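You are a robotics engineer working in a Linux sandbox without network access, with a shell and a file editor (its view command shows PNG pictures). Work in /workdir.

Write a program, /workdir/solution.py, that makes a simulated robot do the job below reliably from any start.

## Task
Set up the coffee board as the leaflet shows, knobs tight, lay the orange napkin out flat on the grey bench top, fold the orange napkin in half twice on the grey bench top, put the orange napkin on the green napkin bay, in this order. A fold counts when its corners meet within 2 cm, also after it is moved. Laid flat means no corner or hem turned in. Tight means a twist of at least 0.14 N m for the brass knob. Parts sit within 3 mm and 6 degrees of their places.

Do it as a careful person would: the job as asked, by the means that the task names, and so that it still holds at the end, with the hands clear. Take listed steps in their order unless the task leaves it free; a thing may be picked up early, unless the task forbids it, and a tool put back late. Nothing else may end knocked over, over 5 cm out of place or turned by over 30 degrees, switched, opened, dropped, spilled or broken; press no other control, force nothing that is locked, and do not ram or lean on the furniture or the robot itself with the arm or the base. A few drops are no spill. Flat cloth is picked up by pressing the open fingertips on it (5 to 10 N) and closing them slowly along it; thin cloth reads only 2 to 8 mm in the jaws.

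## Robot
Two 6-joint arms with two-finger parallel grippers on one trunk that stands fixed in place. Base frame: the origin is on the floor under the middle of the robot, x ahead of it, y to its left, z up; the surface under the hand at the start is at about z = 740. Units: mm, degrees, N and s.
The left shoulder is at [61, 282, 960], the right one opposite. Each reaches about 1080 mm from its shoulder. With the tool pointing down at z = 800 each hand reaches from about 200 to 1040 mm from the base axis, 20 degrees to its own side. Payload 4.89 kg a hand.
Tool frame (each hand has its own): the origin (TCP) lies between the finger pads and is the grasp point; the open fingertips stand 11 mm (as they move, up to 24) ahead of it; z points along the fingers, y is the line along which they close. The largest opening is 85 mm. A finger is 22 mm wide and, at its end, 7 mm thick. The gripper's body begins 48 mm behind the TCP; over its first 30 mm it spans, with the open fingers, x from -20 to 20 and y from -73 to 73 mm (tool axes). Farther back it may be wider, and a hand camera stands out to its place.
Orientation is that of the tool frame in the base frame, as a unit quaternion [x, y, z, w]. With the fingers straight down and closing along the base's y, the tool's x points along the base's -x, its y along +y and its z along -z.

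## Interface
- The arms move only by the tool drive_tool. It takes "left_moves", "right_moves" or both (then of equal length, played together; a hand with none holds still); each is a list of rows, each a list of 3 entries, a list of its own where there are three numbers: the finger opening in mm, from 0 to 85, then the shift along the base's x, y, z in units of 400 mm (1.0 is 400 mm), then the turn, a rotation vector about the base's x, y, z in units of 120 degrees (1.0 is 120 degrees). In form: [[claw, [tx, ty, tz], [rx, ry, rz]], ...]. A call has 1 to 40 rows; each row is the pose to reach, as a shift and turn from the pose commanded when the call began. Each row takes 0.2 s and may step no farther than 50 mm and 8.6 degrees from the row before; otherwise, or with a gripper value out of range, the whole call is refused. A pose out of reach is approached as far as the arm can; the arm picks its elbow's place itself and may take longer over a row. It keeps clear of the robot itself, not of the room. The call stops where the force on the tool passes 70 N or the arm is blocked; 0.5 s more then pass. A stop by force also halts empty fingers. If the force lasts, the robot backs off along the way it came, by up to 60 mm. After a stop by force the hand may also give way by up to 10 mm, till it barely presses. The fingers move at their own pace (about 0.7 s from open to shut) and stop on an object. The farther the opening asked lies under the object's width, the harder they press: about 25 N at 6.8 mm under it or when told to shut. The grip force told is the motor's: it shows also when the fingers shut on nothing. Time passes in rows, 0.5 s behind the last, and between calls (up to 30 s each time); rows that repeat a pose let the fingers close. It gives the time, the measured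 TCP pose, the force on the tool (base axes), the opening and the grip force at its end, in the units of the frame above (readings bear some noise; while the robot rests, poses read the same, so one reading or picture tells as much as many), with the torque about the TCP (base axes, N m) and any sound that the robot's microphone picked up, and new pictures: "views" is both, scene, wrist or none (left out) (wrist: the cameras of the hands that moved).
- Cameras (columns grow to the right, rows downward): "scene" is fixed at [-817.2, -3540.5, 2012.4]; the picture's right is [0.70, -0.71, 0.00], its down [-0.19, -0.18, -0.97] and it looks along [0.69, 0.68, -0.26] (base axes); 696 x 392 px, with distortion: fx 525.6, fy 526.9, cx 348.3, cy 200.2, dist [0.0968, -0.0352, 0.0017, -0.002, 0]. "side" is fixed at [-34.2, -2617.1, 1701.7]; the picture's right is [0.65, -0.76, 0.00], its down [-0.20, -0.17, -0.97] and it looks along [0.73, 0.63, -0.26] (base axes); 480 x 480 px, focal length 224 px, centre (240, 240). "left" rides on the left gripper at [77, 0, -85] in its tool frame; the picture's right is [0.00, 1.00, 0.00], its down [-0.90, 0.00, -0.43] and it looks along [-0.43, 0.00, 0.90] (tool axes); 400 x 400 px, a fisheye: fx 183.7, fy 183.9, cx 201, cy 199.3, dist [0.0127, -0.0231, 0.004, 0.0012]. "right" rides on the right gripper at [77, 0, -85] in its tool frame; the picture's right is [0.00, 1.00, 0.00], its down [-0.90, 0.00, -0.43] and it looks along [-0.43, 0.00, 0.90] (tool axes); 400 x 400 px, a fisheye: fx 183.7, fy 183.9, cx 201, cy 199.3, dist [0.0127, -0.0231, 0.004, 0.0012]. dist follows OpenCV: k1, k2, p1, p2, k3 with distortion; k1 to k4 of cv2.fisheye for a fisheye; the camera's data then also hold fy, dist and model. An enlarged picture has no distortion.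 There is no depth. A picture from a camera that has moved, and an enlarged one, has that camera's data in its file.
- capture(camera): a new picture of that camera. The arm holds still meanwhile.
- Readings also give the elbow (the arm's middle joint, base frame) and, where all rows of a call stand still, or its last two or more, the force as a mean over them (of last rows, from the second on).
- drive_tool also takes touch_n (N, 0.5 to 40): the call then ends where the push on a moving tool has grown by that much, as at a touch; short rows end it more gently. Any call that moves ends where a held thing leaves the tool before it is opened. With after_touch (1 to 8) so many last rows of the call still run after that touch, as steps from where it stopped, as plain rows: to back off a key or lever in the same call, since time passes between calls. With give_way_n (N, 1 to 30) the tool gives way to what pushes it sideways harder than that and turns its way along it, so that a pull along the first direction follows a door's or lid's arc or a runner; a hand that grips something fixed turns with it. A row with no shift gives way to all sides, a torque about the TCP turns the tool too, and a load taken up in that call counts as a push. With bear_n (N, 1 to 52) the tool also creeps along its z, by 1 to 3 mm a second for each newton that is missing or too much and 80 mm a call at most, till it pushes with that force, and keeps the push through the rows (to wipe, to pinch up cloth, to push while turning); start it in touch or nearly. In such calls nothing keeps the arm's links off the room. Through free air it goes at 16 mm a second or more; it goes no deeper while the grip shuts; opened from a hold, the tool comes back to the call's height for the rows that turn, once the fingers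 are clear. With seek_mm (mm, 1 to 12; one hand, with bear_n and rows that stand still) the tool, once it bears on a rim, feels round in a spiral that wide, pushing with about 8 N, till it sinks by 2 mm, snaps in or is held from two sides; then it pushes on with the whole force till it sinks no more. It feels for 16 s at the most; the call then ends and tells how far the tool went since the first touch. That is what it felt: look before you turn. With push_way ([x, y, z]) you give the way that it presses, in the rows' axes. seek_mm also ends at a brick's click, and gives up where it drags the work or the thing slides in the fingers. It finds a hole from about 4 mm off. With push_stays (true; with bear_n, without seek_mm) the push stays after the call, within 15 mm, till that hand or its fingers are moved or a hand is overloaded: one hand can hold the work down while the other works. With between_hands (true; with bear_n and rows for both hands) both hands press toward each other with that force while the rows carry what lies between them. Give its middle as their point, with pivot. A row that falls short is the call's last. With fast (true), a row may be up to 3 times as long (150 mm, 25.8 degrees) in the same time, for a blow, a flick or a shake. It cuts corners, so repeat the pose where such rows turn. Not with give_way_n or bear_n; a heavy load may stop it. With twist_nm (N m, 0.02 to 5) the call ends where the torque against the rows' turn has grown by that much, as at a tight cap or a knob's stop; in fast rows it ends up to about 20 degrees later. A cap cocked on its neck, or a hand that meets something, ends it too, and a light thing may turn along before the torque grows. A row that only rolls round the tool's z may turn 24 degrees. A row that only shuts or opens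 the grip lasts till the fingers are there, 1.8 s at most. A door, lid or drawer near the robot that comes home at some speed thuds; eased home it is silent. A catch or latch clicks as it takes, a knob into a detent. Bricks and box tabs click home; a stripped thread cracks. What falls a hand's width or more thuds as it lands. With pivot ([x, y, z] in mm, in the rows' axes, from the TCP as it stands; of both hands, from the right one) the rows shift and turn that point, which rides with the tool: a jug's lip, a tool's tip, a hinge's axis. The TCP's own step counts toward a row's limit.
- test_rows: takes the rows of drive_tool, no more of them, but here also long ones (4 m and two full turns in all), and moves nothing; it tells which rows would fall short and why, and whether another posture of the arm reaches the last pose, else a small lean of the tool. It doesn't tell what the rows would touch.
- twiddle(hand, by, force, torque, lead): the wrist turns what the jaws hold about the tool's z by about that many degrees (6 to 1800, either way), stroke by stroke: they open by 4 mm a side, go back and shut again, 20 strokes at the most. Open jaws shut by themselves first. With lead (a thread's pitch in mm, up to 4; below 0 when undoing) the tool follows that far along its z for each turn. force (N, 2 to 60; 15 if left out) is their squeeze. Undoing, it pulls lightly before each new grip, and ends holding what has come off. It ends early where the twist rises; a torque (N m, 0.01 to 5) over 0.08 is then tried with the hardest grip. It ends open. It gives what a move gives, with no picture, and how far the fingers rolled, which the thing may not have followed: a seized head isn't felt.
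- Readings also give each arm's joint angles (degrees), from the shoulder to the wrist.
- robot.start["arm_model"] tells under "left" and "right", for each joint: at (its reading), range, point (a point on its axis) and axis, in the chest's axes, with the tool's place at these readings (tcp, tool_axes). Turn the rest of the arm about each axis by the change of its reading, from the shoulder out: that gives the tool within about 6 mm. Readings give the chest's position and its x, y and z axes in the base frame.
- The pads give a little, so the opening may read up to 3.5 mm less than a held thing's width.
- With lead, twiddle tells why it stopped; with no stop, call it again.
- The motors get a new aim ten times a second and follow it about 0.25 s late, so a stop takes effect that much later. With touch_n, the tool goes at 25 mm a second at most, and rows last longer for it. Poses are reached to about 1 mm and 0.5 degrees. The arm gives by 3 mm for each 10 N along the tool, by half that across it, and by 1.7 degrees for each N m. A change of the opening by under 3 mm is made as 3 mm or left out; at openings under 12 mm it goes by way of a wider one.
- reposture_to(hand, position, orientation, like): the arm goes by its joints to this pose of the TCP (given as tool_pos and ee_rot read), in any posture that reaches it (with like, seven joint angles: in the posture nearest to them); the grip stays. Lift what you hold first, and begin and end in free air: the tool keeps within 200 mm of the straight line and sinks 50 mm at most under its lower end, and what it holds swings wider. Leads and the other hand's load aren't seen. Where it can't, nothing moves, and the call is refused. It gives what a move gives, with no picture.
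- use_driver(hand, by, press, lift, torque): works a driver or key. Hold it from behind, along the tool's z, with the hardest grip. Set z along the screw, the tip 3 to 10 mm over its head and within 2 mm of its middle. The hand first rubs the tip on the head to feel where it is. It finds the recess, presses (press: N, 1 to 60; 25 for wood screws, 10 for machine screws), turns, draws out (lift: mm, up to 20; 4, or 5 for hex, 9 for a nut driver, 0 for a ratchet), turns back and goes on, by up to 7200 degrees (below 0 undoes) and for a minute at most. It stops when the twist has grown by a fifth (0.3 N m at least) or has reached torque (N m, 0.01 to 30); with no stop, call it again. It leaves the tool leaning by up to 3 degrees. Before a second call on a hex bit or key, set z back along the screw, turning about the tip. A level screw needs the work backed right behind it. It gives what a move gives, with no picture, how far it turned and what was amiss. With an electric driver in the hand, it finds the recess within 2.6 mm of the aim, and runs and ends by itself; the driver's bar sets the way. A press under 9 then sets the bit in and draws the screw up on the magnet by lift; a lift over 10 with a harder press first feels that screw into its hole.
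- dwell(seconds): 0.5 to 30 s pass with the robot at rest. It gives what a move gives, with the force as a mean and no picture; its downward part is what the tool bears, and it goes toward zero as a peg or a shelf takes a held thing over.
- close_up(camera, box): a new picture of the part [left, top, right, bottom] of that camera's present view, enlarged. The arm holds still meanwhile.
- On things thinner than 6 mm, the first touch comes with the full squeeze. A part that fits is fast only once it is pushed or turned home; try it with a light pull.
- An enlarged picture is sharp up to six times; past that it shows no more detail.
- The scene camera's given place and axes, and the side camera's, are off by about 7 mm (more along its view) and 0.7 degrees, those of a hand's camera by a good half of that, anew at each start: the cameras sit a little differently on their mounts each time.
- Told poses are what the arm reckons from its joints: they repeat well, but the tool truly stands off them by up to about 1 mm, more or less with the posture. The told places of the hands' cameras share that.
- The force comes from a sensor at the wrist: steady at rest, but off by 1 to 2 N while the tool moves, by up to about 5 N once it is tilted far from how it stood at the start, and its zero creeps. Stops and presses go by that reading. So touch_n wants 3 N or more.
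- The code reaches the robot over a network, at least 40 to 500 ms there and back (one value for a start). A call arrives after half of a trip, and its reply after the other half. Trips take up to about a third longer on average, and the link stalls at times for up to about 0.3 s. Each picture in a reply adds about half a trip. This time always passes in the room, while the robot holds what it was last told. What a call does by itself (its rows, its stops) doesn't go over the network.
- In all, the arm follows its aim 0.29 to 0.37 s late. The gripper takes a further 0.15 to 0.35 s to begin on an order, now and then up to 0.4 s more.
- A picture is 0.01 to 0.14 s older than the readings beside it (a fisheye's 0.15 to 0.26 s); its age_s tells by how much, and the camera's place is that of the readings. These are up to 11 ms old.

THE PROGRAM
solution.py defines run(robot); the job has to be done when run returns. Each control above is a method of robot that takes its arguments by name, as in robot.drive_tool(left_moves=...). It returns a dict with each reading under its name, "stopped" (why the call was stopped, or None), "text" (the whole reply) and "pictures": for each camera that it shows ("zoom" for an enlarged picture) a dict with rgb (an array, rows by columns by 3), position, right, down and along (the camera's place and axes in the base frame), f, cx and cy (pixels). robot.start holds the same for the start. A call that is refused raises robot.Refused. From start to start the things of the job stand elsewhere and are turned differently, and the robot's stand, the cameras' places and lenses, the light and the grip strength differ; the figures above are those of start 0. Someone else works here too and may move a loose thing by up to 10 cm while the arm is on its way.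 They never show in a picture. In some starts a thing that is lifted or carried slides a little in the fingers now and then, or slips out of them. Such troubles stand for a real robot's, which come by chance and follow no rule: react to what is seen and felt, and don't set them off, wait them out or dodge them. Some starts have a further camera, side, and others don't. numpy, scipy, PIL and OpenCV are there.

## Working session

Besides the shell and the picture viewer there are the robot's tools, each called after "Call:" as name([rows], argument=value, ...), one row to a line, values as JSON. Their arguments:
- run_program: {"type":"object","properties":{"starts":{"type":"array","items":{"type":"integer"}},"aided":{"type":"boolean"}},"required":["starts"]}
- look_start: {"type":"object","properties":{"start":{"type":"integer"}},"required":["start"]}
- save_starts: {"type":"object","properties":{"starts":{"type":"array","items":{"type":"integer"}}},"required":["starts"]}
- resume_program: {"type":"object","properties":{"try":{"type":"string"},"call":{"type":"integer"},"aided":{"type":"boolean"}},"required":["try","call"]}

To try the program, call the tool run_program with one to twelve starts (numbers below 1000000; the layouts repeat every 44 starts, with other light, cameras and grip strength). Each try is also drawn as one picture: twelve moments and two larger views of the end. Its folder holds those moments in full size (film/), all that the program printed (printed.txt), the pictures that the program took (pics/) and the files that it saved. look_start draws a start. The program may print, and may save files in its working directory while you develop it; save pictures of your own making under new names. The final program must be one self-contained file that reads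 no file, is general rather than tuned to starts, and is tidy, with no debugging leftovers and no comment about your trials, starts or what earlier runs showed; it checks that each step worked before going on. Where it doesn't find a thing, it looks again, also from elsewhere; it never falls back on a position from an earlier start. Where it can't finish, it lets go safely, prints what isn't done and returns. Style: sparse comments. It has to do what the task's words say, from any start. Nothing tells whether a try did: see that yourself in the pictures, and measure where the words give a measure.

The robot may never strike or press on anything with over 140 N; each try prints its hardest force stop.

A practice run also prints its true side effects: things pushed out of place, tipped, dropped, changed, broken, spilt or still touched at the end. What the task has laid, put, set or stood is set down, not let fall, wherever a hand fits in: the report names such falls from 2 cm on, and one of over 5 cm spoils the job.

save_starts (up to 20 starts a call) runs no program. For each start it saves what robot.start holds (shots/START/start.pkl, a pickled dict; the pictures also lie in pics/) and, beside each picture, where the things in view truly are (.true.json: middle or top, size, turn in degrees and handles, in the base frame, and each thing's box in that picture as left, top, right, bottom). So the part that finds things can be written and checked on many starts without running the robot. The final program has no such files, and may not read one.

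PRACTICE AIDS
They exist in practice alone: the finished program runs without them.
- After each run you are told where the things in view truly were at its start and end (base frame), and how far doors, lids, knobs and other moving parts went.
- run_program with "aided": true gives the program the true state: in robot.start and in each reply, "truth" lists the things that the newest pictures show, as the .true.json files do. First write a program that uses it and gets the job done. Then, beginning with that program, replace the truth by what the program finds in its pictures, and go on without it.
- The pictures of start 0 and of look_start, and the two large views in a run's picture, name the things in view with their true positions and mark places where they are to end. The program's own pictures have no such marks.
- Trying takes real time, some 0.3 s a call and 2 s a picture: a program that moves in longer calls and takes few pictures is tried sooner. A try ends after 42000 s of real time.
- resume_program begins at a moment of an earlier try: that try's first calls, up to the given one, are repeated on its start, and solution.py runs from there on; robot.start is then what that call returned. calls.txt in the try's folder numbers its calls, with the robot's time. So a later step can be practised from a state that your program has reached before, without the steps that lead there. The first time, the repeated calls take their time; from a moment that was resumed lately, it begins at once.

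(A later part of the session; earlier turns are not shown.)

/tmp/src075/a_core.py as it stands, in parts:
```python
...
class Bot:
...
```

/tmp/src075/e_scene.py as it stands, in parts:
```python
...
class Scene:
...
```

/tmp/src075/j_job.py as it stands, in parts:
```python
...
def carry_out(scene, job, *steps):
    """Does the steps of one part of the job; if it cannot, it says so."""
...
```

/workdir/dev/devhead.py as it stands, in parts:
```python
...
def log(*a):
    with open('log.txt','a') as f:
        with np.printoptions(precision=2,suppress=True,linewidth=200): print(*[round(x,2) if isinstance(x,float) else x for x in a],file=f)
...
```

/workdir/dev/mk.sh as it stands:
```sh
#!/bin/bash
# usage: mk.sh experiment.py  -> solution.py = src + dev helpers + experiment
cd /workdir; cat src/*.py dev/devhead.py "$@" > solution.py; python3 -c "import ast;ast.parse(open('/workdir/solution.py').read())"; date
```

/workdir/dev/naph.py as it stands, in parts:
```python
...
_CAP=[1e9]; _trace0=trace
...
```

```bash
cd /workdir; cat dev/devhead.py; cat > dev/board.py <<'E'
import traceback
def board_done(scene): pass
def run(robot):
    _CAP[0]=1300
    scene=Scene(Bot(robot))
    try:
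        if not carry_out(scene,"board",survey,set_up_board): carry_out(scene,"letting go",let_go)
    except Exception as e: log('CRASH',traceback.format_exc()[-900:] if not isinstance(e,Capped) else 'capped')
E
grep -n "def board_done" -A8 dev/naph.py
```

```text
# ---- dev only
import time as _time, pickle as _pickle
_T0=[None]
def log(*a):
    with open('log.txt','a') as f:
        with np.printoptions(precision=2,suppress=True,linewidth=200): print(*[round(x,2) if isinstance(x,float) else x for x in a],file=f)
_N=[0]
def why():
    import sys; return sys.exc_info()[1]
def trace(bot,name,args,reply):
    _N[0]+=1
    if _T0[0] is None: _T0[0]=_time.time()
    hs=[h for h in bot.hands if h.name+'_moves' in args or args.get('hand')==h.name or args.get('camera')==h.name]
    o={k:v for k,v in args.items() if not k.endswith('_moves')}
    extra=[l for l in reply['text'].split('\n') if not l.startswith(('time','left_','right_','chest','left joints','right joints'))]
    with open('trace.txt','a') as f:
        print(_N[0],f"t={bot.now['time']} rt={_time.time()-_T0[0]:.0f}",name,o,*[f"{h.name} {h.pos.tolist()} w={h.width} F={h.force.tolist()}" for h in hs if name!='close_up'],'STOP:'+str(reply['stopped']) if reply.get('stopped') else '',extra if name!='close_up' else '',file=f)
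def true(bot,name):
    t=bot.now.get('truth'); 
    if t is None: return []
    t=t['things'] if isinstance(t,dict) else t
    return [x for x in t if x['name']==name]
# ---- end dev
_K=[0]
def keep(tag,v,extra=None):
    _K[0]+=1
    with open(f'v{_K[0]:03d}_{tag}.pkl','wb') as f:
        _pickle.dump(dict(tag=tag,hand=v.hand.name,data=dict(v.data),tool=(v.tool[0],v.tool[1].as_quat(),v.tool[2]),extra=extra,mount=v.hand.mount,white=v.hand.white,call=_N[0]),f)
_NM={'coffee board':'board','coffee dripper':'dripper','mesh filter':'filter','enamel mug':'mug','sugar pot':'sugar pot','milk pot':'milk pot','small water glass':'glass','sugar pot lid':'lid','stand bridge':'bridge','stand post':'post','brass knob':'knob','post holder':'post holder','leaflet':'leaflet'}
def versus(bot,name,place):
    t=bot.now.get('truth')
    if t is None: return ''
    t=t['things'] if isinstance(t,dict) else t
    c=[x for x in t if _NM.get(x['name'])==name and 'centre' in x]
    if not c: return 'no truth'
    x=min(c,key=lambda x:norm(np.array(x['centre'])-place.pos)); p=at(x['centre'],x['foot_top_z'][0])
    if name=='mug': p=p-10.5*way(x['yaw']-90)
    return f"[err {np.round(place.pos-p,1).tolist()} yaw {wrap(place.yaw-x['yaw'],90 if name=='post' else 180):.1f} truetilt {x['tilt']}]"
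45:def board_done(sc):
46-    b=sc.bot; log('BOARD DONE',b.now['time'],f'c{_N[0]}'); _CAP[0]=b.now['time']+_NAPCAP
47-    log('STATE',repr(dict(things=[(t.kind.name,t.place.pos.round(2).tolist(),round(float(t.place.yaw),2)) for t in sc.things],fronts=[float(sc.front)],hands=[(h.mount.round(3).tolist(),h.white.tolist()) for h in b.hands])))
48-_NAPCAP=2600
49-def gaped(view,bearing,g):
50-    t=true(view.hand.bot,'orange napkin'); C=np.array(t[0]['own_corners'],float) if t else None
51-    keep('corner_out',view,C); log('   GAPE',bearing,round(float(g),1),_state(C,t[0]) if t else '')
```

```bash
cd /workdir; for d in runs/076_start*; do echo $d $(stat -c '%y' $d/film.png | cut -c12-19) $(stat -c '%y' $d/pics/000_left.png | cut -c12-19) $(tail -1 $d/calls.txt); done; nproc; for d in runs/075_start*; do echo $d $(tail -1 $d/trace.txt | cut -c1-40); done; sed -n 1,44p dev/naph.py
```

```text
runs/076_start135 00:00:00 00:00:00 880 2076.1 s drive_tool
runs/076_start136 00:00:00 00:00:00 2173 5177.1 s drive_tool
runs/076_start137 00:00:00 00:00:00 647 1503.8 s drive_tool
runs/076_start138 00:00:00 00:00:00 516 1299.6 s drive_tool
runs/076_start139 00:00:00 00:00:00 175 330.7 s drive_tool
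runs/076_start140 00:00:00 00:00:00 1106 2553.2 s drive_tool
runs/076_start141 00:00:00 00:00:00 290 550.7 s drive_tool
runs/076_start142 00:00:00 00:00:00 1320 3030.5 s drive_tool
runs/076_start143 00:00:00 00:00:00 819 1937.4 s drive_tool
runs/076_start144 00:00:00 00:00:00 605 1609.2 s drive_tool
runs/076_start145 00:00:00 00:00:00 258 415.7 s drive_tool
runs/076_start146 00:00:00 00:00:00 114 185.7 s drive_tool
2
runs/075_start113 1257 t=2907.2 rt=5210 drive_tool {} righ
runs/075_start119 734 t=1802.6 rt=2909 drive_tool {} left
runs/075_start120 609 t=1784.3 rt=2591 drive_tool {} right
runs/075_start121 585 t=1499.4 rt=2462 drive_tool {} left
runs/075_start123 93 t=184.1 rt=163 drive_tool {} left [42
runs/075_start125 1584 t=3640.1 rt=6452 drive_tool {'bear_
runs/075_start126 721 t=1867.5 rt=2878 drive_tool {} right
runs/075_start128 690 t=1608.8 rt=2473 drive_tool {} right
runs/075_start129 666 t=1746.4 rt=2694 drive_tool {} right
runs/075_start132 695 t=1740.2 rt=2765 drive_tool {} right
runs/075_start133 640 t=1438.6 rt=2149 drive_tool {} right
runs/075_start134 519 t=1438.2 rt=2160 drive_tool {} left
# ---- napkin dev helpers
_S=[0]
def _nap(scene):
    t=true(scene.bot,'orange napkin')
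    return (np.array(t[0]['own_corners'],float),t[0]) if t else (None,None)
def _fmt(A): return str(np.round(A).astype(int).tolist()).replace(' ','')
def sketch(scene,sheet,tag,marks=()):
    C,t=_nap(scene); v=sheet.views[-1]; r=max(110,sheet.size.max()/2+50) if tag!='far' else 200; g=Grid.around(sheet.place.pos,r,r/150)
    im=v.sample(v.project(g.points(sheet.level)))[:301,:301][::-1,::-1,::-1].astype(np.uint8).copy()
    px=lambda p:tuple(int(x) for x in 300-g.cells(p)[::-1])
    for p in sheet.outline[::3]: cv2.circle(im,px(p),0,(0,255,255),-1)
    for k,a in zip(*sheet.tips()): cv2.putText(im,str(int(a)),px(sheet.outline[k]),0,.4,(0,0,0))
    for p in marks: cv2.circle(im,px(p),5,(0,255,0),2)
    txt=f'{tag} sh {sheet.share:.2f} size {_fmt(sheet.size)} yaw {sheet.place.yaw:.0f} at {_fmt(sheet.place.pos[:2])} sq {_fmt(sheet.squareness())}'
    if C is not None:
        for i,p in enumerate(C):
            q=px(v.lift(v.project(p),sheet.level)); cv2.circle(im,q,2,(255,0,0),-1); cv2.putText(im,f'{i}:{int(p[2]-740)}',(q[0]-8,q[1]+13),0,.4,(255,0,0))
        txt+=f" | open {t['lies_open']} "+_state(C,t)
    _S[0]+=1
    if tag not in('round','far'): log(f's{_S[0]} t{int(scene.bot.now["time"])} c{_N[0]}',txt)
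    cv2.putText(im,f"{_S[0]} {tag} {t['lies_open'] if t else round(sheet.share,2)}",(2,16),0,.55,(0,0,0),2); cv2.imwrite(f's{_S[0]:02d}_{tag.split()[0]}.png',im)
    if tag not in('round','lined'):
        for w in sheet.views: keep('sheet_'+tag.split()[0],w,C)
def _state(C,t):
    d=norm(C[:,None]-C)
    if d.max()<70: return f'SPREAD {d.max():.0f} xy {norm((C[:,None]-C)[...,:2]).max():.0f} '+_fmt(C-at(C.mean(0),740))+_fmt(C.mean(0)[:2])+f" top {t['top_z']-740:.0f}"
    s=norm(C-np.roll(C,-1,0))
    for k in (0,1):
        if max(s[k],s[k+2])<70: return 'PAIRS '+' '.join(_fmt((lambda a,b:a-b if a[2]>b[2] else b-a)(C[i],C[(i+1)%4]))+f'={s[i]:.0f}' for i in sorted((k,k+2),key=lambda i:-C[i,1]))+f" top {t['top_z']-740:.0f}"
    return f'sides {_fmt(s)} diag {d[0,2]:.0f} {d[1,3]:.0f} z {_fmt(C[:,2]-740)}'
def held(scene,tag):
    C,t=_nap(scene)
    if C is None: return
    hs=[h for h in scene.bot.hands if h.claw==0 and h.width>.7]
    rel=[_fmt(frame(*h.turn[:2]).inv().apply(C[norm(C-h.pos).argmin()]-h.pos)-tip(0)*UP)+f'#{norm(C-h.pos).argmin()}' for h in hs]
    log('  ',tag,f'c{_N[0]}',*rel,[h.width for h in hs],_state(C,t))
def judge(scene,tag,corners):
    C,t=_nap(scene)
    if C is not None: log('  ',tag,'x',_fmt(corners[:,0]-scene.front-4),'true-est',*[_fmt(C[norm(C-c)<max(25,norm(C-c).min()+.1)]-c) for c in corners])
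class Capped(Exception): pass
_CAP=[1e9]; _trace0=trace
def trace(bot,name,args,reply):
    _trace0(bot,name,args,reply)
    if bot.now['time']>_CAP[0]: log('CAPPED'); raise Capped()
```

```bash
cd /workdir; dev/mk.sh dev/naph.py dev/board.py
```

```text
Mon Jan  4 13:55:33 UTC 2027
```

Call:
run_program(starts=[139,141,145,146], aided=true)

```text
start 139: the program ran to its end; ended at 193 s after 98 calls; force stops 0; side effects: none; picture: runs/077_start139/film.png
truly, at the start (base frame, mm): coffee board middle [715.0, 449.0, 753.0], turned -91.0 degrees; stand bridge middle [758.0, 123.0, 745.0], turned 104.0 degrees; coffee dripper middle [477.0, 368.0, 771.0], turned 162.0 degrees; stand post middle [814.0, -12.0, 811.0], turned -88.0 degrees; stand post middle [816.0, -68.0, 811.0], turned -88.0 degrees; mesh filter middle [525.0, 483.0, 762.0], turned -9.0 degrees; enamel mug middle [530.0, 600.0, 770.0], turned -117.0 degrees; sugar pot middle [651.0, 734.0, 760.0], turned -152.0 degrees; milk pot middle [561.0, 196.0, 767.0], turned 151.0 degrees; small water glass middle [551.0, 268.0, 771.0], turned 158.0 degrees; sugar pot lid middle [500.0, 731.0, 752.0], turned 154.0 degrees; brass knob middle [820.0, -280.0, 748.0], turned -71.0 degrees; brass knob middle [757.0, -45.0, 748.0], turned -76.0 degrees; orange napkin middle [590.0, 62.0, 754.0], its own corners [[681.0, 166.0, 743.0], [679.0, 96.0, 741.0], [477.0, 5.0, 750.0], [578.0, 81.0, 783.0]], 31% lying open; grey bench top top [780.0, 250.0, 740.0], turned -90.0 degrees; green napkin bay top [718.0, 547.0, 748.0], turned -91.0 degrees
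truly, at the end (base frame, mm): coffee board middle [715.0, 449.0, 753.0], turned -91.0 degrees; stand bridge middle [758.0, 123.0, 745.0], turned 104.0 degrees; coffee dripper middle [477.0, 368.0, 771.0], turned 162.0 degrees; stand post middle [803.0, 408.0, 763.0], turned 155.0 degrees; stand post middle [816.0, -67.0, 811.0], turned -88.0 degrees; mesh filter middle [525.0, 483.0, 762.0], turned -9.0 degrees; enamel mug middle [530.0, 600.0, 770.0], turned -117.0 degrees; sugar pot middle [651.0, 734.0, 760.0], turned -152.0 degrees; milk pot middle [561.0, 196.0, 767.0], turned 151.0 degrees; small water glass middle [551.0, 268.0, 771.0], turned 158.0 degrees; sugar pot lid middle [500.0, 731.0, 752.0], turned 154.0 degrees; brass knob middle [820.0, -280.0, 748.0], turned -71.0 degrees; brass knob middle [757.0, -45.0, 748.0], turned -76.0 degrees; orange napkin middle [590.0, 62.0, 754.0], its own corners [[681.0, 166.0, 743.0], [679.0, 96.0, 741.0], [477.0, 5.0, 750.0], [578.0, 81.0, 783.0]], 31% lying open; grey bench top top [780.0, 250.0, 740.0], turned -90.0 degrees; green napkin bay top [718.0, 547.0, 748.0], turned -91.0 degrees
Not done: board (neither hand can get at the post).

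start 141: the program ran to its end; ended at 961 s after 366 calls; force stops 0; side effects: none; picture: runs/077_start141/film.png
truly, at the start (base frame, mm): coffee board middle [761.0, 381.0, 753.0], turned -93.0 degrees; stand bridge middle [817.0, 42.0, 745.0], turned -50.0 degrees; coffee dripper middle [569.0, 243.0, 771.0], turned -86.0 degrees; stand post middle [793.0, -101.0, 811.0], turned -99.0 degrees; stand post middle [785.0, -156.0, 811.0], turned -99.0 degrees; mesh filter middle [561.0, 399.0, 762.0], turned 110.0 degrees; enamel mug middle [649.0, 650.0, 770.0], turned -83.0 degrees; sugar pot middle [523.0, 502.0, 760.0], turned 10.0 degrees; milk pot middle [583.0, 87.0, 767.0], turned -117.0 degrees; small water glass middle [699.0, 121.0, 771.0], turned 93.0 degrees; sugar pot lid middle [602.0, 528.0, 752.0], turned 165.0 degrees; brass knob middle [950.0, -21.0, 748.0], turned -76.0 degrees; brass knob middle [878.0, -173.0, 748.0], turned 176.0 degrees; orange napkin middle [600.0, -72.0, 756.0], its own corners [[712.0, 2.0, 748.0], [683.0, -68.0, 741.0], [486.0, -125.0, 741.0], [489.0, -23.0, 742.0]], 31% lying open; grey bench top top [830.0, 150.0, 740.0], turned -90.0 degrees; green napkin bay top [766.0, 479.0, 748.0], turned -93.0 degrees
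truly, at the end (base frame, mm): coffee board middle [762.0, 381.0, 753.0], turned -93.0 degrees; stand bridge middle [805.0, 287.0, 863.0], turned 88.0 degrees; coffee dripper middle [805.0, 287.0, 887.0], turned -87.0 degrees; stand post middle [808.0, 344.0, 813.0], turned 176.0 degrees; stand post middle [803.0, 229.0, 813.0], turned -95.0 degrees; mesh filter middle [805.0, 287.0, 898.0], turned 149.0 degrees; enamel mug middle [794.0, 288.0, 778.0], turned -93.0 degrees; sugar pot middle [702.0, 352.0, 768.0], turned -53.0 degrees; milk pot middle [699.0, 288.0, 775.0], turned -30.0 degrees; small water glass middle [696.0, 226.0, 779.0], turned -150.0 degrees; sugar pot lid middle [702.0, 352.0, 793.0], turned 88.0 degrees; brass knob middle [808.0, 344.0, 876.0], turned 164.0 degrees; brass knob middle [803.0, 229.0, 876.0], turned 171.0 degrees; orange napkin middle [600.0, -72.0, 756.0], its own corners [[712.0, 2.0, 748.0], [683.0, -68.0, 741.0], [486.0, -125.0, 741.0], [489.0, -23.0, 742.0]], 31% lying open; grey bench top top [830.0, 150.0, 740.0], turned -90.0 degrees; green napkin bay top [766.0, 479.0, 748.0], turned -93.0 degrees

start 145: the program ran to its end; ended at 1302 s after 538 calls; force stops 0; side effects: cof lid is still touched; picture: runs/077_start145/film.png
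truly, at the start (base frame, mm): coffee board middle [723.0, 221.0, 753.0], turned -91.0 degrees; stand bridge middle [682.0, -344.0, 745.0], turned 160.0 degrees; coffee dripper middle [522.0, 182.0, 771.0], turned 121.0 degrees; stand post middle [743.0, -102.0, 811.0], turned -77.0 degrees; stand post middle [756.0, -157.0, 811.0], turned -77.0 degrees; mesh filter middle [493.0, 298.0, 762.0], turned 100.0 degrees; enamel mug middle [647.0, 526.0, 770.0], turned -3.0 degrees; sugar pot middle [501.0, 568.0, 760.0], turned 156.0 degrees; milk pot middle [488.0, -26.0, 767.0], turned -93.0 degrees; small water glass middle [474.0, 84.0, 771.0], turned -152.0 degrees; sugar pot lid middle [553.0, 435.0, 752.0], turned 155.0 degrees; brass knob middle [938.0, -157.0, 748.0], turned -53.0 degrees; brass knob middle [884.0, -297.0, 748.0], turned -86.0 degrees; orange napkin middle [600.0, -206.0, 755.0], its own corners [[675.0, -85.0, 741.0], [683.0, -169.0, 742.0], [504.0, -299.0, 744.0], [578.0, -211.0, 748.0]], 30% lying open; grey bench top top [780.0, 50.0, 740.0], turned -90.0 degrees; green napkin bay top [725.0, 319.0, 748.0], turned -91.0 degrees
truly, at the end (base frame, mm): coffee board middle [724.0, 222.0, 753.0], turned -91.0 degrees; stand bridge middle [771.0, 129.0, 863.0], turned -90.0 degrees; coffee dripper middle [771.0, 129.0, 887.0], turned 60.0 degrees; stand post middle [771.0, 186.0, 813.0], turned -2.0 degrees; stand post middle [770.0, 72.0, 813.0], turned -93.0 degrees; mesh filter middle [771.0, 129.0, 898.0], turned 89.0 degrees; enamel mug middle [760.0, 129.0, 778.0], turned -92.0 degrees; sugar pot middle [665.0, 191.0, 768.0], turned 111.0 degrees; milk pot middle [664.0, 126.0, 775.0], turned -141.0 degrees; small water glass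 middle [664.0, 64.0, 779.0], turned -92.0 degrees; sugar pot lid middle [665.0, 191.0, 806.0], turned 80.0 degrees; brass knob middle [771.0, 186.0, 876.0], turned -84.0 degrees; brass knob middle [770.0, 72.0, 876.0], turned -133.0 degrees; orange napkin middle [600.0, -206.0, 755.0], its own corners [[675.0, -85.0, 741.0], [683.0, -169.0, 742.0], [504.0, -299.0, 744.0], [578.0, -211.0, 748.0]], 30% lying open; grey bench top top [780.0, 50.0, 740.0], turned -90.0 degrees; green napkin bay top [725.0, 320.0, 748.0], turned -91.0 degrees

start 146: the program ran to its end; ended at 1163 s after 473 calls; force stops 0; side effects: none; picture: runs/077_start146/film.png
truly, at the start (base frame, mm): coffee board middle [711.0, 326.0, 753.0], turned -88.0 degrees; stand bridge middle [773.0, -14.0, 745.0], turned -78.0 degrees; coffee dripper middle [510.0, 279.0, 771.0], turned -92.0 degrees; stand post middle [871.0, -95.0, 811.0], turned -71.0 degrees; stand post middle [890.0, -148.0, 811.0], turned -71.0 degrees; mesh filter middle [525.0, 381.0, 762.0], turned -90.0 degrees; enamel mug middle [459.0, 515.0, 770.0], turned -49.0 degrees; sugar pot middle [548.0, 466.0, 760.0], turned -83.0 degrees; milk pot middle [464.0, 108.0, 767.0], turned -75.0 degrees; small water glass middle [535.0, 92.0, 771.0], turned -33.0 degrees; sugar pot lid middle [694.0, 578.0, 752.0], turned -44.0 degrees; brass knob middle [732.0, -182.0, 748.0], turned -176.0 degrees; brass knob middle [918.0, -213.0, 748.0], turned -46.0 degrees; orange napkin middle [599.0, -18.0, 761.0], its own corners [[682.0, 62.0, 747.0], [681.0, 25.0, 741.0], [481.0, -59.0, 744.0], [604.0, -19.0, 785.0]], 25% lying open; grey bench top top [780.0, 150.0, 740.0], turned -90.0 degrees; green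 napkin bay top [708.0, 424.0, 748.0], turned -88.0 degrees
truly, at the end (base frame, mm): coffee board middle [711.0, 326.0, 753.0], turned -88.0 degrees; stand bridge middle [762.0, 235.0, 863.0], turned -88.0 degrees; coffee dripper middle [510.0, 279.0, 771.0], turned -92.0 degrees; stand post middle [760.0, 293.0, 813.0], turned 0.0 degrees; stand post middle [763.0, 178.0, 813.0], turned -88.0 degrees; mesh filter middle [525.0, 381.0, 762.0], turned -90.0 degrees; enamel mug middle [752.0, 235.0, 778.0], turned -90.0 degrees; sugar pot middle [548.0, 466.0, 760.0], turned -83.0 degrees; milk pot middle [464.0, 108.0, 767.0], turned -75.0 degrees; small water glass middle [535.0, 92.0, 771.0], turned -33.0 degrees; sugar pot lid middle [694.0, 578.0, 752.0], turned -44.0 degrees; brass knob middle [760.0, 293.0, 876.0], turned 112.0 degrees; brass knob middle [753.0, -38.0, 750.0], turned 44.0 degrees; orange napkin middle [697.0, -17.0, 755.0], its own corners [[754.0, -54.0, 740.0], [785.0, -13.0, 741.0], [536.0, -13.0, 741.0], [692.0, -46.0, 758.0]], 27% lying open; grey bench top top [780.0, 150.0, 740.0], turned -90.0 degrees; green napkin bay top [708.0, 424.0, 748.0], turned -88.0 degrees
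Not done: board (the knob is not to be found on the bench).
```

```bash
cd /workdir; for s in 139 146; do echo == $s; grep -n -v -e "^calibr" -e "^missing" -e "^ *found" runs/077_start$s/log.txt | cut -c1-190 | awk '/route/{p=1} p' | head -48; done
```

```text
== 139
24:route post left [-88.1  -0.1] [-1.46  0.  ]  [762.94 413.38 748.  ] 0
25:   check post [813.82 -10.38 746.  ] 90.7 0.81 0.83
26: seen post [813.82 -10.38 746.  ] moved [-0.61  1.25  0.  ] [err [-0.2, 1.6, 0.0] yaw -1.3 truetilt 0]
27: gripped post 14.0 [ 0.09  0.28 -0.11] [ 0.2 -0.3  0.4] 21.0
28: trouble a move was stopped: stopped in row 13 (left hand): the held thing left the tool; the commanded pose is now the measured one 5.8 [762.  413.6 906.1] [{'name': 'stand post', 'centr
29:   check post [763.77 412.92 748.  ] -91.8 0.38 0.0
30:   check post [761.93 417.47 748.  ] -91.6 0.32 0.0
31:   check post [761.61 412.54 748.  ] -90.6 0.33 0.0
32:route post left [-1.46  0.  ] [-1.46  0.  ]  [762.94 413.38 748.  ] 0
33:   check post [764.68 413.55 748.  ] -91.4 0.44 0.0
34:refind post
35:   check post holder [815.41 -38.83 740.  ] 91.7 0.79 0.91
36:   check post [812.36 -14.26 746.  ] 55.7 0.14 0.0
37:   check post [675.04 185.71 740.  ] 11.6 0.2 0.67
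38:   check post [891.03 199.87 740.  ] -22.4 0.23 0.83
39:   check post [669.09 192.56 740.  ] 0.6 0.18 0.67
40:   check post [793.34  39.62 740.  ] 44.1 0.18 0.48
41:   stray [849. 376. 747.]
42:   stray [801. 409. 760.]
43:   stray [846. 406. 747.]
44:   stray [711. 187. 764.]
45:   stray [675. 208. 809.]
46:   stray [825. 544. 761.]
47:   stray [810. 586. 761.]
48:   stray [825. 499. 751.]
49:   poses [849. 376. 747.] [(0.45, 2, 9), (0.97, 92, 37), (0.95, 86, 38)] flipped 0.7 colour 0.99
50:   poses [803. 408. 757.] [(0.36, 4, -161), (0.78, 91, -142), (0.88, 88, 38)] flipped 0.62 colour 1.0
52:TROUBLE Lost('neither hand can get at the post') 
53:DONE let_go 192.5
== 146
29:route post left [-70.81  29.84] [ 1.68 30.  ]  [760.61 291.52 748.  ] 0
30:   check post [871.2  -95.56 746.  ] 109.2 0.77 1.0
31: seen post [871.2  -95.56 746.  ] moved [0.77 0.46 0.  ] [err [0.2, -0.6, 0.0] yaw 0.2 truetilt 0]
32: gripped post 13.9 [ 0.04  0.2  -0.2 ] [0.  1.3 0. ] 23.1
33: held post 13.9 change [ 0.97 -0.49 -0.23] [-0.21 -0.21 -0.12] 0.83 [err [1.2, -0.6, 0.0] yaw -0.3 truetilt 0]
34: board [-0.12  0.98  0.01] 0.03 0.02 0.9
35: down post [ 0.26 -0.17 -0.31] [ 0.4 -0.2  0.5] [err [1.8, -0.6, -0.3] yaw 0.1 truetilt 1]
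36: hemmed [-2.62  1.92 -0.8 ]
37: in post 0 (0, 0, 0)
38: board [-0.05  1.11 -0.05] 0.12 0.03 0.88
39:   check post [760.96 292.5  748.  ] -87.8 0.91 0.18
40: after post [ 0.33 -0.23  0.  ] 0.39 [err [0.6, -0.3, 0.0] yaw -0.2 truetilt 0]
41:route post right [19.14 14.78] [ 1.68 15.  ]  [763.99 176.57 748.  ] 0
42:   check post [ 889.16 -149.13  746.  ] 109.4 0.77 0.95
43: seen post [ 889.16 -149.13  746.  ] moved [ 0.   -0.46  0.  ] [err [-0.8, -1.1, 0.0] yaw 0.4 truetilt 0]
44: gripped post 13.9 [-0.36 -0.49 -0.08] [ 1.  -0.1 -0.4] 24.7
45: held post 13.9 change [-0.36 -0.07 -0.55] [0.45 0.45 0.13] 0.9 [err [0.1, -0.5, -0.3] yaw -0.4 truetilt 1]
46: board [0.11 0.58 0.04] 0.09 0.07 0.91
47: down post [ 0.01 -0.28 17.51] [ 0.5 -0.2 -1.2] [err [0.3, -1.1, -0.5] yaw 0.3 truetilt 1]
48: down post [-0.4  -0.45 -0.31] [ 0.7  0.  -0.4] [err [0.1, -1.2, -0.3] yaw 0.5 truetilt 1]
49: hemmed [-2.31  2.99  0.09]
50: in post 0 (-1, 0, 0)
51: board [0.22 0.09 0.48] 0.05 0.08 0.92
52:   check post [763.85 176.28 748.  ] -88.5 0.89 0.22
53: after post [-0.48 -0.42  0.  ] -0.24 [err [0.3, -0.3, 0.0] yaw -0.3 truetilt 0]
54:route mug left [-14.41   0.  ] [-53.32   0.  ]  [762.3  234.05 748.  ] 0
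55:   handle 316.0 0.19 0.02
56:   check mug [467.16 521.83 740.  ] -48.6 0.86 0.75
57: seen mug [467.16 521.83 740.  ] moved [-1.15  0.12  0.  ] [err [0.2, -0.1, 0.0] yaw 0.4 truetilt 0]
58: gripped mug 57.7 [-0.06  0.27 -0.27] [ 0.3 -0.1  0.7] 34.9
59: held mug 57.7 change [-0.14 -0.36  0.07] [-0.18 -0.32  0.23] 0.86 [err [0.8, -0.6, 0.2] yaw 0.8 truetilt 0]
60: board [-0.06  0.78  0.31] 0.11 0.05 0.81
61: down mug [ 0.24 -0.52  0.27] [-1.   0.4  0.4] [err [0.2, -0.8, 0.3] yaw 0.8 truetilt 0]
62: in mug 0 (0, 0, 0)
63: board [0.12 0.62 0.09] 0.06 0.03 0.82
64:   handle 270.0 0.15 0.11
65:   check mug [762.56 234.52 748.  ] -89.6 0.87 0.75
66: after mug [ 0.04 -0.2   0.  ] -1.29 [err [0.0, -0.3, 0.0] yaw 1.7 truetilt 0]
67:route bridge left [-78.14   0.  ] [-88.32   0.  ]  [762.3  234.05 858.  ] 0
68:   check bridge [772.97 -14.88 740.  ] 101.9 0.86 0.5
69: seen bridge [772.97 -14.88 740.  ] moved [-0.5   0.84  0.  ] [err [-0.0, -0.9, 0.0] yaw -0.1 truetilt 0]
70: gripped bridge 67.9 [-0.27  0.28  0.15] [-0.5  0.7  1.6] 35.2
71: held bridge 67.9 change [-0.33 -0.21  0.01] [-0.62  0.34  0.  ] 0.76 [err [-0.2, -0.3, -0.2] yaw 0.6 truetilt 0]
72: board [-0.18  0.46 -0.06] 0.03 0.04 0.62
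73: down bridge [-0.05 -0.62  0.01] [-0.3  1.   0.7] [err [0.1, -1.1, 0.0] yaw -0.4 truetilt 0]
74: in bridge 0 (0, 0, 0)
75: board [ 0.01  0.53 -0.21] 0.06 0.03 0.68
76:   check bridge [762.15 234.25 858.  ] -88.7 0.84 0.47
```

```bash
cd /workdir; cat src/e_scene.py src/f_search.py
```

```text
# ---------------------------------------------------------------- what stands where

class Thing:
    """A thing in its place; seat is its place on the board once it is fitted, held its place in the hand."""

    def __init__(self, kind, place):
        self.kind, self.place, self.seat, self.held, self.gripped = kind, place, None, None, None
        self.home, self.missed = None, []  # where it stood before it was set aside, and the grips that failed

    def gaps(self, points):
        """Level and upright distances of points from each of the thing's solids."""
        local, solids = self.place.local(points)[..., None, :], self.kind.solids
        beyond = np.abs(local[..., :2] - solids[:, :2]) - solids[:, 2:4]
        return norm(np.maximum(beyond, 0)) + np.minimum(beyond.max(-1), 0) - solids[:, 4], local[..., 2] - solids[:, 5]

    def silhouette(self, view):
        return cv2.convexHull(np.clip(view.project(self.place.world(self.kind.shell)), -4000, 4000).astype(np.int32))


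def body(hand, pos, turn, opening):
    """Points on the underside of the hand and wrist."""
    half, end = opening / 2, tip(opening)
    finger = np.array([(11, half, end), (11, half + 7, end), (11, half + 13, end - 6), (13, half + 14, end - 38),
                       (15, half + 33, end - 47), (15, half + 32, end - 62), (14, 61 + half / 4.5, end - 85)])
    points = [finger * [x, y, 1] for x in (1, 0, -1) for y in (1, -1)]
    points += [dots((-20, 20), (-20, 0, 20), -48), dots((-56, -40, 66, 82), (-15, 0, 15), -84),
               dots((96,), (-14, 14), -105), ring(-102 * UP, 38), ring(-190 * UP, 45, 8)]
    rot = frame(*turn)
    joint, wrist = hand.posture(pos, rot)[3], pos - rot.apply(hand.length * UP)
    shell = np.r_[ring(-35 * UP, 55, 6), [-68 * UP]]
    return np.concatenate([rot.apply(np.concatenate(points)) + pos, joint + shell, (joint + wrist) / 2 + shell])


def doubt(kind, shift=2.0, turn=3.0, rise=0.0, lean=0.0):
    return [shift, shift, rise, lean, lean, turn if kind.period else 0]


def borne_out(kind, place, view, expected):
    """Whether the picture shows the thing there; colours fade in the hand's shadow, so edges do for a known one."""
    edges, colours = support(kind.edges, place, view), colouring(kind, place, view)
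    log('   check', kind.name, place.pos, round(place.yaw, 1), edges, colours)  #dev
    keep(kind.name.replace(' ', '_'), view, (place.pos, place.rot.as_quat()))  #dev
    if kind is LEAFLET:
        return edges > 0.4 and edges + colours > 0.95
    if kind is POST:
        return edges > 0.66
    return edges > 0.61 and (expected or colours > 0.3) or kind is KNOB and min(edges, colours) > 0.44


def by_handle(view, pos):
    """The mug's likely places: turned to where its handle shows redder than what lies to either side."""
    yaws = np.arange(0, 360, 2.0)
    loop = np.array([(r, z) for r in (35, 38, 41) for z in (50.5, 16.5)] + [(44, 48), (44, 19)] + [(45.7, z) for z in range(24, 45, 5)])
    points = pos + loop[:, 1:] * UP + way(yaws - 90)[:, None] * loop[:, :1]
    colours = view.sample(view.project(points)) / view.hand.white
    red = (colours[..., 0] - colours[..., 1]) / (colours[..., 0] + colours[..., 1] + 0.1)
    climb = (view.eye - points) * ((60 - loop[:, 1]) / (view.eye[2] - points[..., 2]))[..., None]
    seen = view.shows(points) & np.all([norm((points + s * climb - pos)[..., :2]) > 30 for s in np.linspace(0, 1, 6)], 0)
    sides = [np.roll(red, by, 0) for by in (-7, 7)]
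    contrast = (np.clip(red - (np.maximum(*sides) + np.mean(sides, 0)) / 2, -0.1, 0.3) * seen).sum(1) / np.maximum(seen.sum(1), 6)
    log('   handle', yaws[contrast.argmax()], contrast.max(), np.sort(contrast[np.abs(wrap(yaws - yaws[contrast.argmax()])) > 15])[-1])  #dev
    return [Place(pos, yaws[contrast.argmax()] + by) for by in (0, -4, 4) if contrast.max() > 0.06]


def pinpoint(hand, kind, guess, reach, expected=False, view=None):
    """The exact place of a thing that should stand near the guess, or None."""
    turns = range(0, 360, 45) if kind is MUG else (0,)
    view = view or close_up(hand, [kind.hull(guess * Place(np.zeros(3), turn), reach / 2 + 3) for turn in turns])
    if guess.lean > 12 or kind.upright is not kind:
        place = fit(kind.edges, guess, [view], [1.5, 1.5, 0.3, 0.5, 0.5, 2], axes=Place(kind.middle(guess)))
        keep('lying', view, (place.pos, place.rot.as_quat(), kind.name))  #dev
        log('   lying', place.pos - guess.pos, support(kind.edges, place, view))  #dev
        return place if support(kind.edges, place, view) > 0.4 else None
    extent = norm(kind.points[:, :2]).max()
    pitch = max(1.0, extent / 70)
    corners = view.lift(view.project(kind.hull(guess, reach + 14)), BENCH)
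    corners = np.clip(corners, guess.pos - 500, guess.pos + 500)
    chart = Chart(view, Grid(corners.min(0), corners.max(0), pitch))
    spread = np.degrees(min(reach / extent, 0.75))
    yaws = guess.yaw + np.linspace(-spread, spread, 9) if kind.period else [guess.yaw]
    _, place = chart.search(kind, Grid.around(guess.pos, reach, pitch), guess.pos[2], yaws, 1)[0]
    slack, reaches = doubt(kind, lean=1.0 * (kind is POST)), np.array([2, 1.2, 0.7, 0.5]) * pitch

    def best(starts):
        return max((fit(kind.edges, start, [view], slack, reaches) for start in starts),
                   key=lambda place: support(kind.edges, place, view), default=None)

    place = best([place, Place(guess.pos, guess.yaw)])
    if kind is MUG:
        place = best(by_handle(view, place.pos))
    if kind is LID and guess.pos[2] > BENCH + 20:
        slack = doubt(kind, rise=0.5, lean=3)
        place = best([place, guess] + [Place(place.pos + 3 * UP, Rot.from_rotvec(8 * axis, degrees=True))
                                       for axis in ring(np.zeros(3), 1, 6) if guess.lean < 3])
    return place if place and borne_out(kind, place, view, expected) else None


class Scene:
    AREA = Grid((400, -480), (1120, 880), 3.0)

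    def __init__(self, bot):
        self.bot, self.things, self.cloth, self.fronts = bot, [], np.zeros((0, 3)), []
        self.napkin, self.hems = None, 0.0  # the napkin's middle, and the way that its loose corners point

    @property
    def front(self):
        if not self.fronts:
            raise Trouble("the bench's front edge was not found")
        return np.median(self.fronts)

    @property
    def centre(self):
        """About the middle of the bench top."""
        return np.array([self.front + 357, self.one(BOARD).place.pos[1] - 200, BENCH])

    def all(self, kind):
        return [thing for thing in self.things if thing.kind.upright is kind]

    def one(self, kind):
        if not self.all(kind):
            raise Trouble(f"the {kind.name} was not found")
        return self.all(kind)[0]

    def move_board(self, place):
        self.one(BOARD).place = place
        for thing in self.things:
            if thing.seat is not None:
                thing.place = place * thing.seat

    def missing(self):
        return [kind for kind, count in COUNTS.items() if len(self.all(kind)) < count]

    def inside(self, point):
        return any((np.maximum(*thing.gaps(point)) < -4).any() for thing in self.things)

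    def room(self, spots, skip=()):
        """Level distance of bench spots from the nearest thing, the napkin and the front edge."""
        gaps = [thing.gaps(spots)[0].min(-1) for thing in self.things if thing not in skip]
        if len(self.cloth):
            gaps.append(norm(spots[..., None, :2] - self.cloth[:, :2]).min(-1) - 12)
        return np.min(gaps + [spots[..., 0] - self.front - 25], 0)

    def room_for(self, thing, spots, yaw):
        """The gap that would be left round the thing if it stood at these spots."""
        centres, radius = thing.kind.discs
        return self.room(spots[..., None, :] + spin(yaw).apply(centres), [thing]).min(-1) - radius

    def crowding(self, points, skip=()):
        """How tight it is for points that come straight down to these places; infinite if they would touch."""
        if points[:, 2].min() < BENCH + 0.8:
            return np.inf
        cost = 0.0
        for thing in self.things:
            if thing not in skip and norm(thing.place.pos - points[0]) < thing.kind.radius + 380:
                level, upright = thing.gaps(points)
                gap = np.maximum(level, 4 * upright).min()
                cost += np.inf if gap < 2.5 else np.exp(-gap / 8)
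        low = points[points[:, 2] < BENCH + 50]
        if len(low) and len(self.cloth):
            cost += 0.4 * np.exp(-norm(low[:, None, :2] - self.cloth[:, :2]).min() / 15)
        return cost

    def headroom(self, points, skip=(), margin=18):
        """By how much the points must be raised to pass over everything near them."""
        need = BENCH + 75 - points[..., 2].min()
        for thing in self.things:
            if thing not in skip:
                level, upright = thing.gaps(points)
                need = max(need, np.where(level < margin, margin - upright, -np.inf).max())
        return need

    def open_to(self, view, points, skip=()):
        """Which points the picture shows, with no known thing before or behind them."""
        hidden = np.zeros(view.rgb.shape[:2], np.uint8)
        for thing in self.things:
            if thing not in skip:
                cv2.fillConvexPoly(hidden, thing.silhouette(view), 255)
        return view.shows(points) & (view.sample(view.project(points), cv2.dilate(hidden, np.ones((5, 5)))) == 0)

    def note_cloth(self, view):
        """Brings what is known of the napkin's place up to date."""
        grid = Grid(self.AREA.low - 40, (1000, 700), 4.0)
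        points = grid.points(BENCH + 4)
        orange = self.open_to(view, points) & (likeness(view.tones(points), "orange") > 0.5)
        labels, _ = ndimage.label(ndimage.binary_opening(orange, iterations=2))
        areas = np.bincount(labels[labels > 0], minlength=1) * grid.pitch ** 2
        kept = self.cloth[~self.open_to(view, self.cloth)] if len(self.cloth) else self.cloth
        self.cloth = np.r_[kept, points[::3, ::3][(areas[labels] > 3000)[::3, ::3]]]

    def note_front(self, view):
        """Finds the bench's front edge: the first long straight edge on the way to the robot."""
        xs, ys = np.arange(380.0, 580, 2), np.arange(-200.0, 200, 8) + view.eye[1]
        best = []
        for slope in np.linspace(-0.08, 0.08, 9):
            points = np.stack(np.broadcast_arrays(xs[:, None] + slope * (ys - ys.mean()), ys, BENCH), -1)
            step = norm(ndimage.gaussian_filter1d(view.tones(points), 1.0, axis=0, order=1))
            sharp = step - ndimage.median_filter(step, (11, 1)) > 0.012
            best.append((sharp & view.shows(points)).sum(1) / np.maximum(view.shows(points).sum(1), 25))
        share = np.max(best, 0)
        lines = xs[share > 0.75]
        if len(lines):
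            self.fronts.append(lines[lines > lines.max() - 10].mean())

    def taken(self, kind, place, view):
        """Whether a likely place is merely a known thing, or a drawing on the leaflet."""
        for thing in self.things:
            if kind is LEAFLET:
                if thing.kind is BOARD and thing.place.local(place.pos)[1] < 105:
                    return True
            elif thing.kind is LEAFLET:
                if cv2.pointPolygonTest(thing.silhouette(view), view.project(place.pos).tolist(), False) > 0:
                    return True
            elif thing.gaps(place.pos)[0].min() < 5 and not (thing.kind is HOLDER and place.pos[2] > BENCH + 3):
                return True
        return False

    def scan(self, hand, kinds=COUNTS):
        """Looks for whatever is still missing in what the hand's camera sees now."""
        view = picture(hand)
        if hand.white is None:
            balance(view)
        keep('scan', view)  #dev
        chart = Chart(view, Grid(self.AREA.low - 40, (1300, 930), 2.0))
        for kind in [kind for kind in self.missing() if kind in kinds]:
            yaws = np.arange(-115, -64, 5.0) if kind in (BOARD, LEAFLET) else [0.0] if kind is POST else None
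            found = chart.search(kind, self.AREA, yaws=yaws, most=8)
            if kind is POST:
                found = [(1, holder.place * Place((x, 0, 6))) for holder in self.all(HOLDER) for x in (-28, 28)] + found
            found = [place for score, place in found if score > 0.15 and not self.taken(kind, place, view)]
            for guess in found[:COUNTS[kind] + 1 + 2 * (kind is POST)]:
                if kind in self.missing() and not self.taken(kind, guess, view) and view.shows(kind.hull(guess)).mean() > 0.6:
                    place = pinpoint(hand, kind, guess, 6 if guess.pos[2] > BENCH else 14)
                    if place is not None and not self.taken(kind, place, view):
                        self.things.append(Thing(kind, place))
        self.note_cloth(view)
        if hand.mount.any():
            self.note_front(view)


# ---------------------------------------------------------------- finding what has fallen or been moved

def sphere(kind, middle):
    """Points that take in a thing with this middle, however it lies."""
    reach = np.hypot(norm(kind.points[:, :2]).max(), kind.height / 2) * 1.3 + 8
    return np.r_[ring(middle, reach), ring(middle + 0.6 * reach * UP, 0.8 * reach)]


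def perched(kind, middle):
    """Whether a thing with this middle must lie on top of other parts."""
    return middle[2] > BENCH + 14 + kind.height / 2 + kind.radius


def refit(kind, views, place, shift=(0, 0, 0), turn=(0, 0, 0)):
    """Fits the thing in all its freedoms, after nudging it about its middle; gives its support and place."""
    centre = Place(kind.middle(place), heading(place.axis))
    start = centre * Place(shift, Rot.from_rotvec(turn, degrees=True)) * centre.inverse() * place
    reaches = np.minimum((4, 2.5, 1.5, 1), max(kind.radius, kind.height / 2) / 5)
    place = fit(kind.edges, start, views, doubt(kind, 3, 5, 3, 5), reaches, Place(kind.middle(start), start.rot))
    singly = [fit(kind.edges, place, [view], doubt(kind, 0.5, 0.5, 0.5, 0.5), (1, 0.5)) for view in views]
    score = np.mean([support(kind.edges, own, view) for own, view in zip(singly, views)])
    for own, view in zip(singly, views) if kind.upright.mark else ():
        radius, z = kind.upright.mark
        if unit(own.local(view.eye) - z * UP)[2] * np.sign(z - 1) > 0.25:
            marked = match(view, own.world(rim(radius, z)(1e4 * UP)), 0.7)[2].mean()
            score += 0.5 / len(views) * (marked - 0.55) * (score > 0.5)
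    return score, place


def any_pose(kind, views, middle):
    """How a thing lies that has its middle near this point, and how well the views bear that out."""
    def best(pairs):
        return max(pairs, key=lambda pair: pair[0])

    corners = np.clip(views[0].lift(views[0].project(sphere(kind, middle)), BENCH), middle - 300, middle + 300)
    chart = Chart(views[0], Grid(corners.min(0) - 20, corners.max(0) + 20, 1.0))
    found, steps = [], np.r_[np.eye(3), -np.eye(3)]
    for lean in kind.upright.leans:
        region, sectors = Grid.around(middle, 18 + kind.height / 3, 1.5), range(0, 360 if lean % 180 else 1, 20)
        levels = middle[2] - kind.middle(resting(kind, lean))[2] + np.array([-10, 0, 10]) if perched(kind, middle) else [BENCH]
        pair = best(refit(kind, views, chart.search(kind, region, z, yaw + np.array([0, 6.7, 13.3]), lean=lean)[0][1])
                    for yaw in sectors for z in levels)
        for size in np.array([0.5, 0.25]) * min(kind.radius, 25):
            pair = best([pair] + [refit(kind, views, pair[1], size * step) for step in steps])
            turns = *(min(12, 700 / kind.height) * steps), (0, 180 * (lean > 0), 0), (0, 0, 90), (0, 0, -90)
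            pair = best([pair] + [refit(kind, views, pair[1], turn=turn) for turn in turns])
        found.append(pair)
    log('   poses', middle.round(), [(round(float(s), 2), round(p.lean), round(heading(p.axis))) for s, p in found], 'flipped', round(refit(kind, views, best(found)[1], turn=(0, 180, 0))[0], 2), 'colour', colouring(kind, best(found)[1], views[0]))  #dev
    return best(found)


def examine(scene, hand, kind, middle):
    """How a thing lies near this point, after a look at both its ends; None if it is not there."""
    views = [close_up(hand, sphere(kind, middle))]
    score, place = any_pose(kind, views, middle)
    keep('first', views[0], (place.pos, place.rot.as_quat(), kind.name))  #dev
    if score < 0.55 or colouring(kind, place, views[0]) < 0.25:
        return None
    middle, above, turn = kind.middle(place), hand.pos, hand.turn
    level = max(860, middle[2] + max(kind.height / 2, kind.radius) + 45)
    for yaw in (place.yaw if kind.upright is BRIDGE else heading(place.axis)) + np.array([0, 180]):
        pos = within_reach(hand, at(middle - 70 * way(yaw), level), (yaw, 0))
        pos += max(scene.headroom(body(hand, pos, (yaw, 0), 85)), 0) * UP
        travel(scene, hand, within_reach(hand, pos, (yaw, 0)), (yaw, 0), 85)
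        view = close_up(hand, sphere(kind, middle))
        views += [view] * int(view.shows(kind.hull(place)).mean() > 0.7)
    score, place = any_pose(kind, views, middle)
    [keep('end', view, (place.pos, place.rot.as_quat(), kind.name)) for view in views[1:]]  #dev
    if score > 0.63 and kind.hull(place)[:, 2].min() > BENCH - 5 and (perched(kind, middle) or not scene.inside(kind.middle(place))):
        return place
    travel(scene, hand, above, turn, 85)
    return None


def strays(scene, hand, kind, spot):
    """Points round a spot at which a fallen thing may lie: on its level, the bare bench, the napkin, the board or anything low."""
    view = max(picture(hand), close_up(hand, ring(at(spot, BENCH), 205)), key=lambda view: view.focal[0])
    grid = Grid.around(spot, 300, 2.0)
    keep('strays', view)  #dev
    points = grid.points(BENCH)
    bench = (np.abs(points - scene.centre)[..., :2] < (370, 680)).all(-1)
    whole = Chart(view, grid, bench & view.shows(points))

    def likely(chart, centre, reach, z):
        found = [pair for lean in kind.upright.leans for pair in chart.search(kind, Grid.around(centre, reach, 3.0), z, lean=lean)]
        return [kind.middle(place) for score, place in sorted(found, key=lambda pair: -pair[0]) if score > 0.2]

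    middles = likely(whole, spot, 70, spot[2] + 5)[:1] if spot[2] > BENCH + 35 else []
    free, cloth = scene.open_to(view, points), np.zeros(grid.shape, np.uint8)
    for cell in grid.cells(scene.cloth).astype(int):
        cv2.circle(cloth, cell[::-1].tolist(), 7, 1, -1)
    for seen, z, count in ((free & (cloth == 0), BENCH, 2), (free, BENCH + 4, 1),
                           (scene.open_to(view, points, scene.all(BOARD)) & ~free, BENCH + 14, 2),
                           (scene.open_to(view, points, [thing for thing in scene.things if thing.kind.height < 30]), BENCH + 4, 1)):
        most = len(middles) + count
        for rough in likely(Chart(view, grid, bench & seen), spot, 220, z)[:5]:
            for middle in likely(whole, rough, 45, z)[:1] + [rough] if len(middles) < most else ():
                if all(norm(middle - other) > 25 for other in middles) and not scene.inside(middle):
                    middles.append(middle)
                    log('   stray', middles[-1].round())  #dev
    return middles


def search(scene, kind, near):
    """The place of a thing that may stand or lie anywhere on the bench, or None."""
    known = list(scene.things)
    spots = sorted(scene.centre + dots((-190, 150), (-480, -160, 160, 480), 0), key=lambda spot: norm(spot - near))
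    for spot in [near] + spots:
        hand = scene.bot.left if spot[1] > 60 else scene.bot.right
        look_over(scene, hand, spot)
        scene.scan(hand, [kind])
        standing, scene.things = [thing.place for thing in scene.things[len(known):]], list(known)
        if standing and kind is not KNOB:
            return standing[0]
        for middle in map(kind.middle, standing) if standing else strays(scene, hand, kind.fallen, spot):
            place = examine(scene, hand, kind.fallen, middle)
            if place is not None:
                return place
    return None


def refind(scene, thing, riders=()):
    """Searches for a thing that is no longer where it was; the riders will have gone with it."""
    log('refind', thing.kind.name)  #dev
    kind, known = thing.kind.upright, scene.things
    if kind is POST:
        follow_holder(scene)
    scene.things = [other for other in known if other not in (thing, *riders)]
    try:
        place = search(scene, kind, thing.place.pos)
    finally:
        scene.things = known
    if place is None:
        raise Lost(f"the {kind.name} is not to be found on the bench")
    log(' found', kind.name, kind.middle(place), round(place.lean), round(heading(place.axis)), [(x['centre'], x['tilt']) for x in true(scene.bot, {v: k for k, v in _NM.items()}[kind.name])])  #dev
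    if place.lean < (2.5 if kind is BRIDGE else 8):
        foot = kind.middle(place) - kind.height / 2 * UP
        thing.kind, thing.place = kind, Place(at(foot, foot[2] if foot[2] > BENCH + 3 else BENCH), place.yaw)
    else:
        thing.kind, thing.place = kind if kind is POST else kind.fallen, place


def follow_holder(scene):
    """Looks whether the post holder has been moved, and with it the posts that stand in it."""
    holder, hand = scene.one(HOLDER), scene.bot.right
    before = holder.place
    posts = [post for post in scene.all(POST) if norm(before.local(post.place.pos)) < 35 and post.place.lean < 8]
    look_over(scene, hand, before.pos - [60, 0, 0])
    place = pinpoint(hand, HOLDER, before, 12, True)
    if place is None:
        refind(scene, holder, posts)
    else:
        holder.place = place
    holder.place = Place(holder.place.pos, before.yaw + wrap(holder.place.yaw - before.yaw, 180))
    for post in posts:
        post.place = holder.place * before.inverse() * post.place
```

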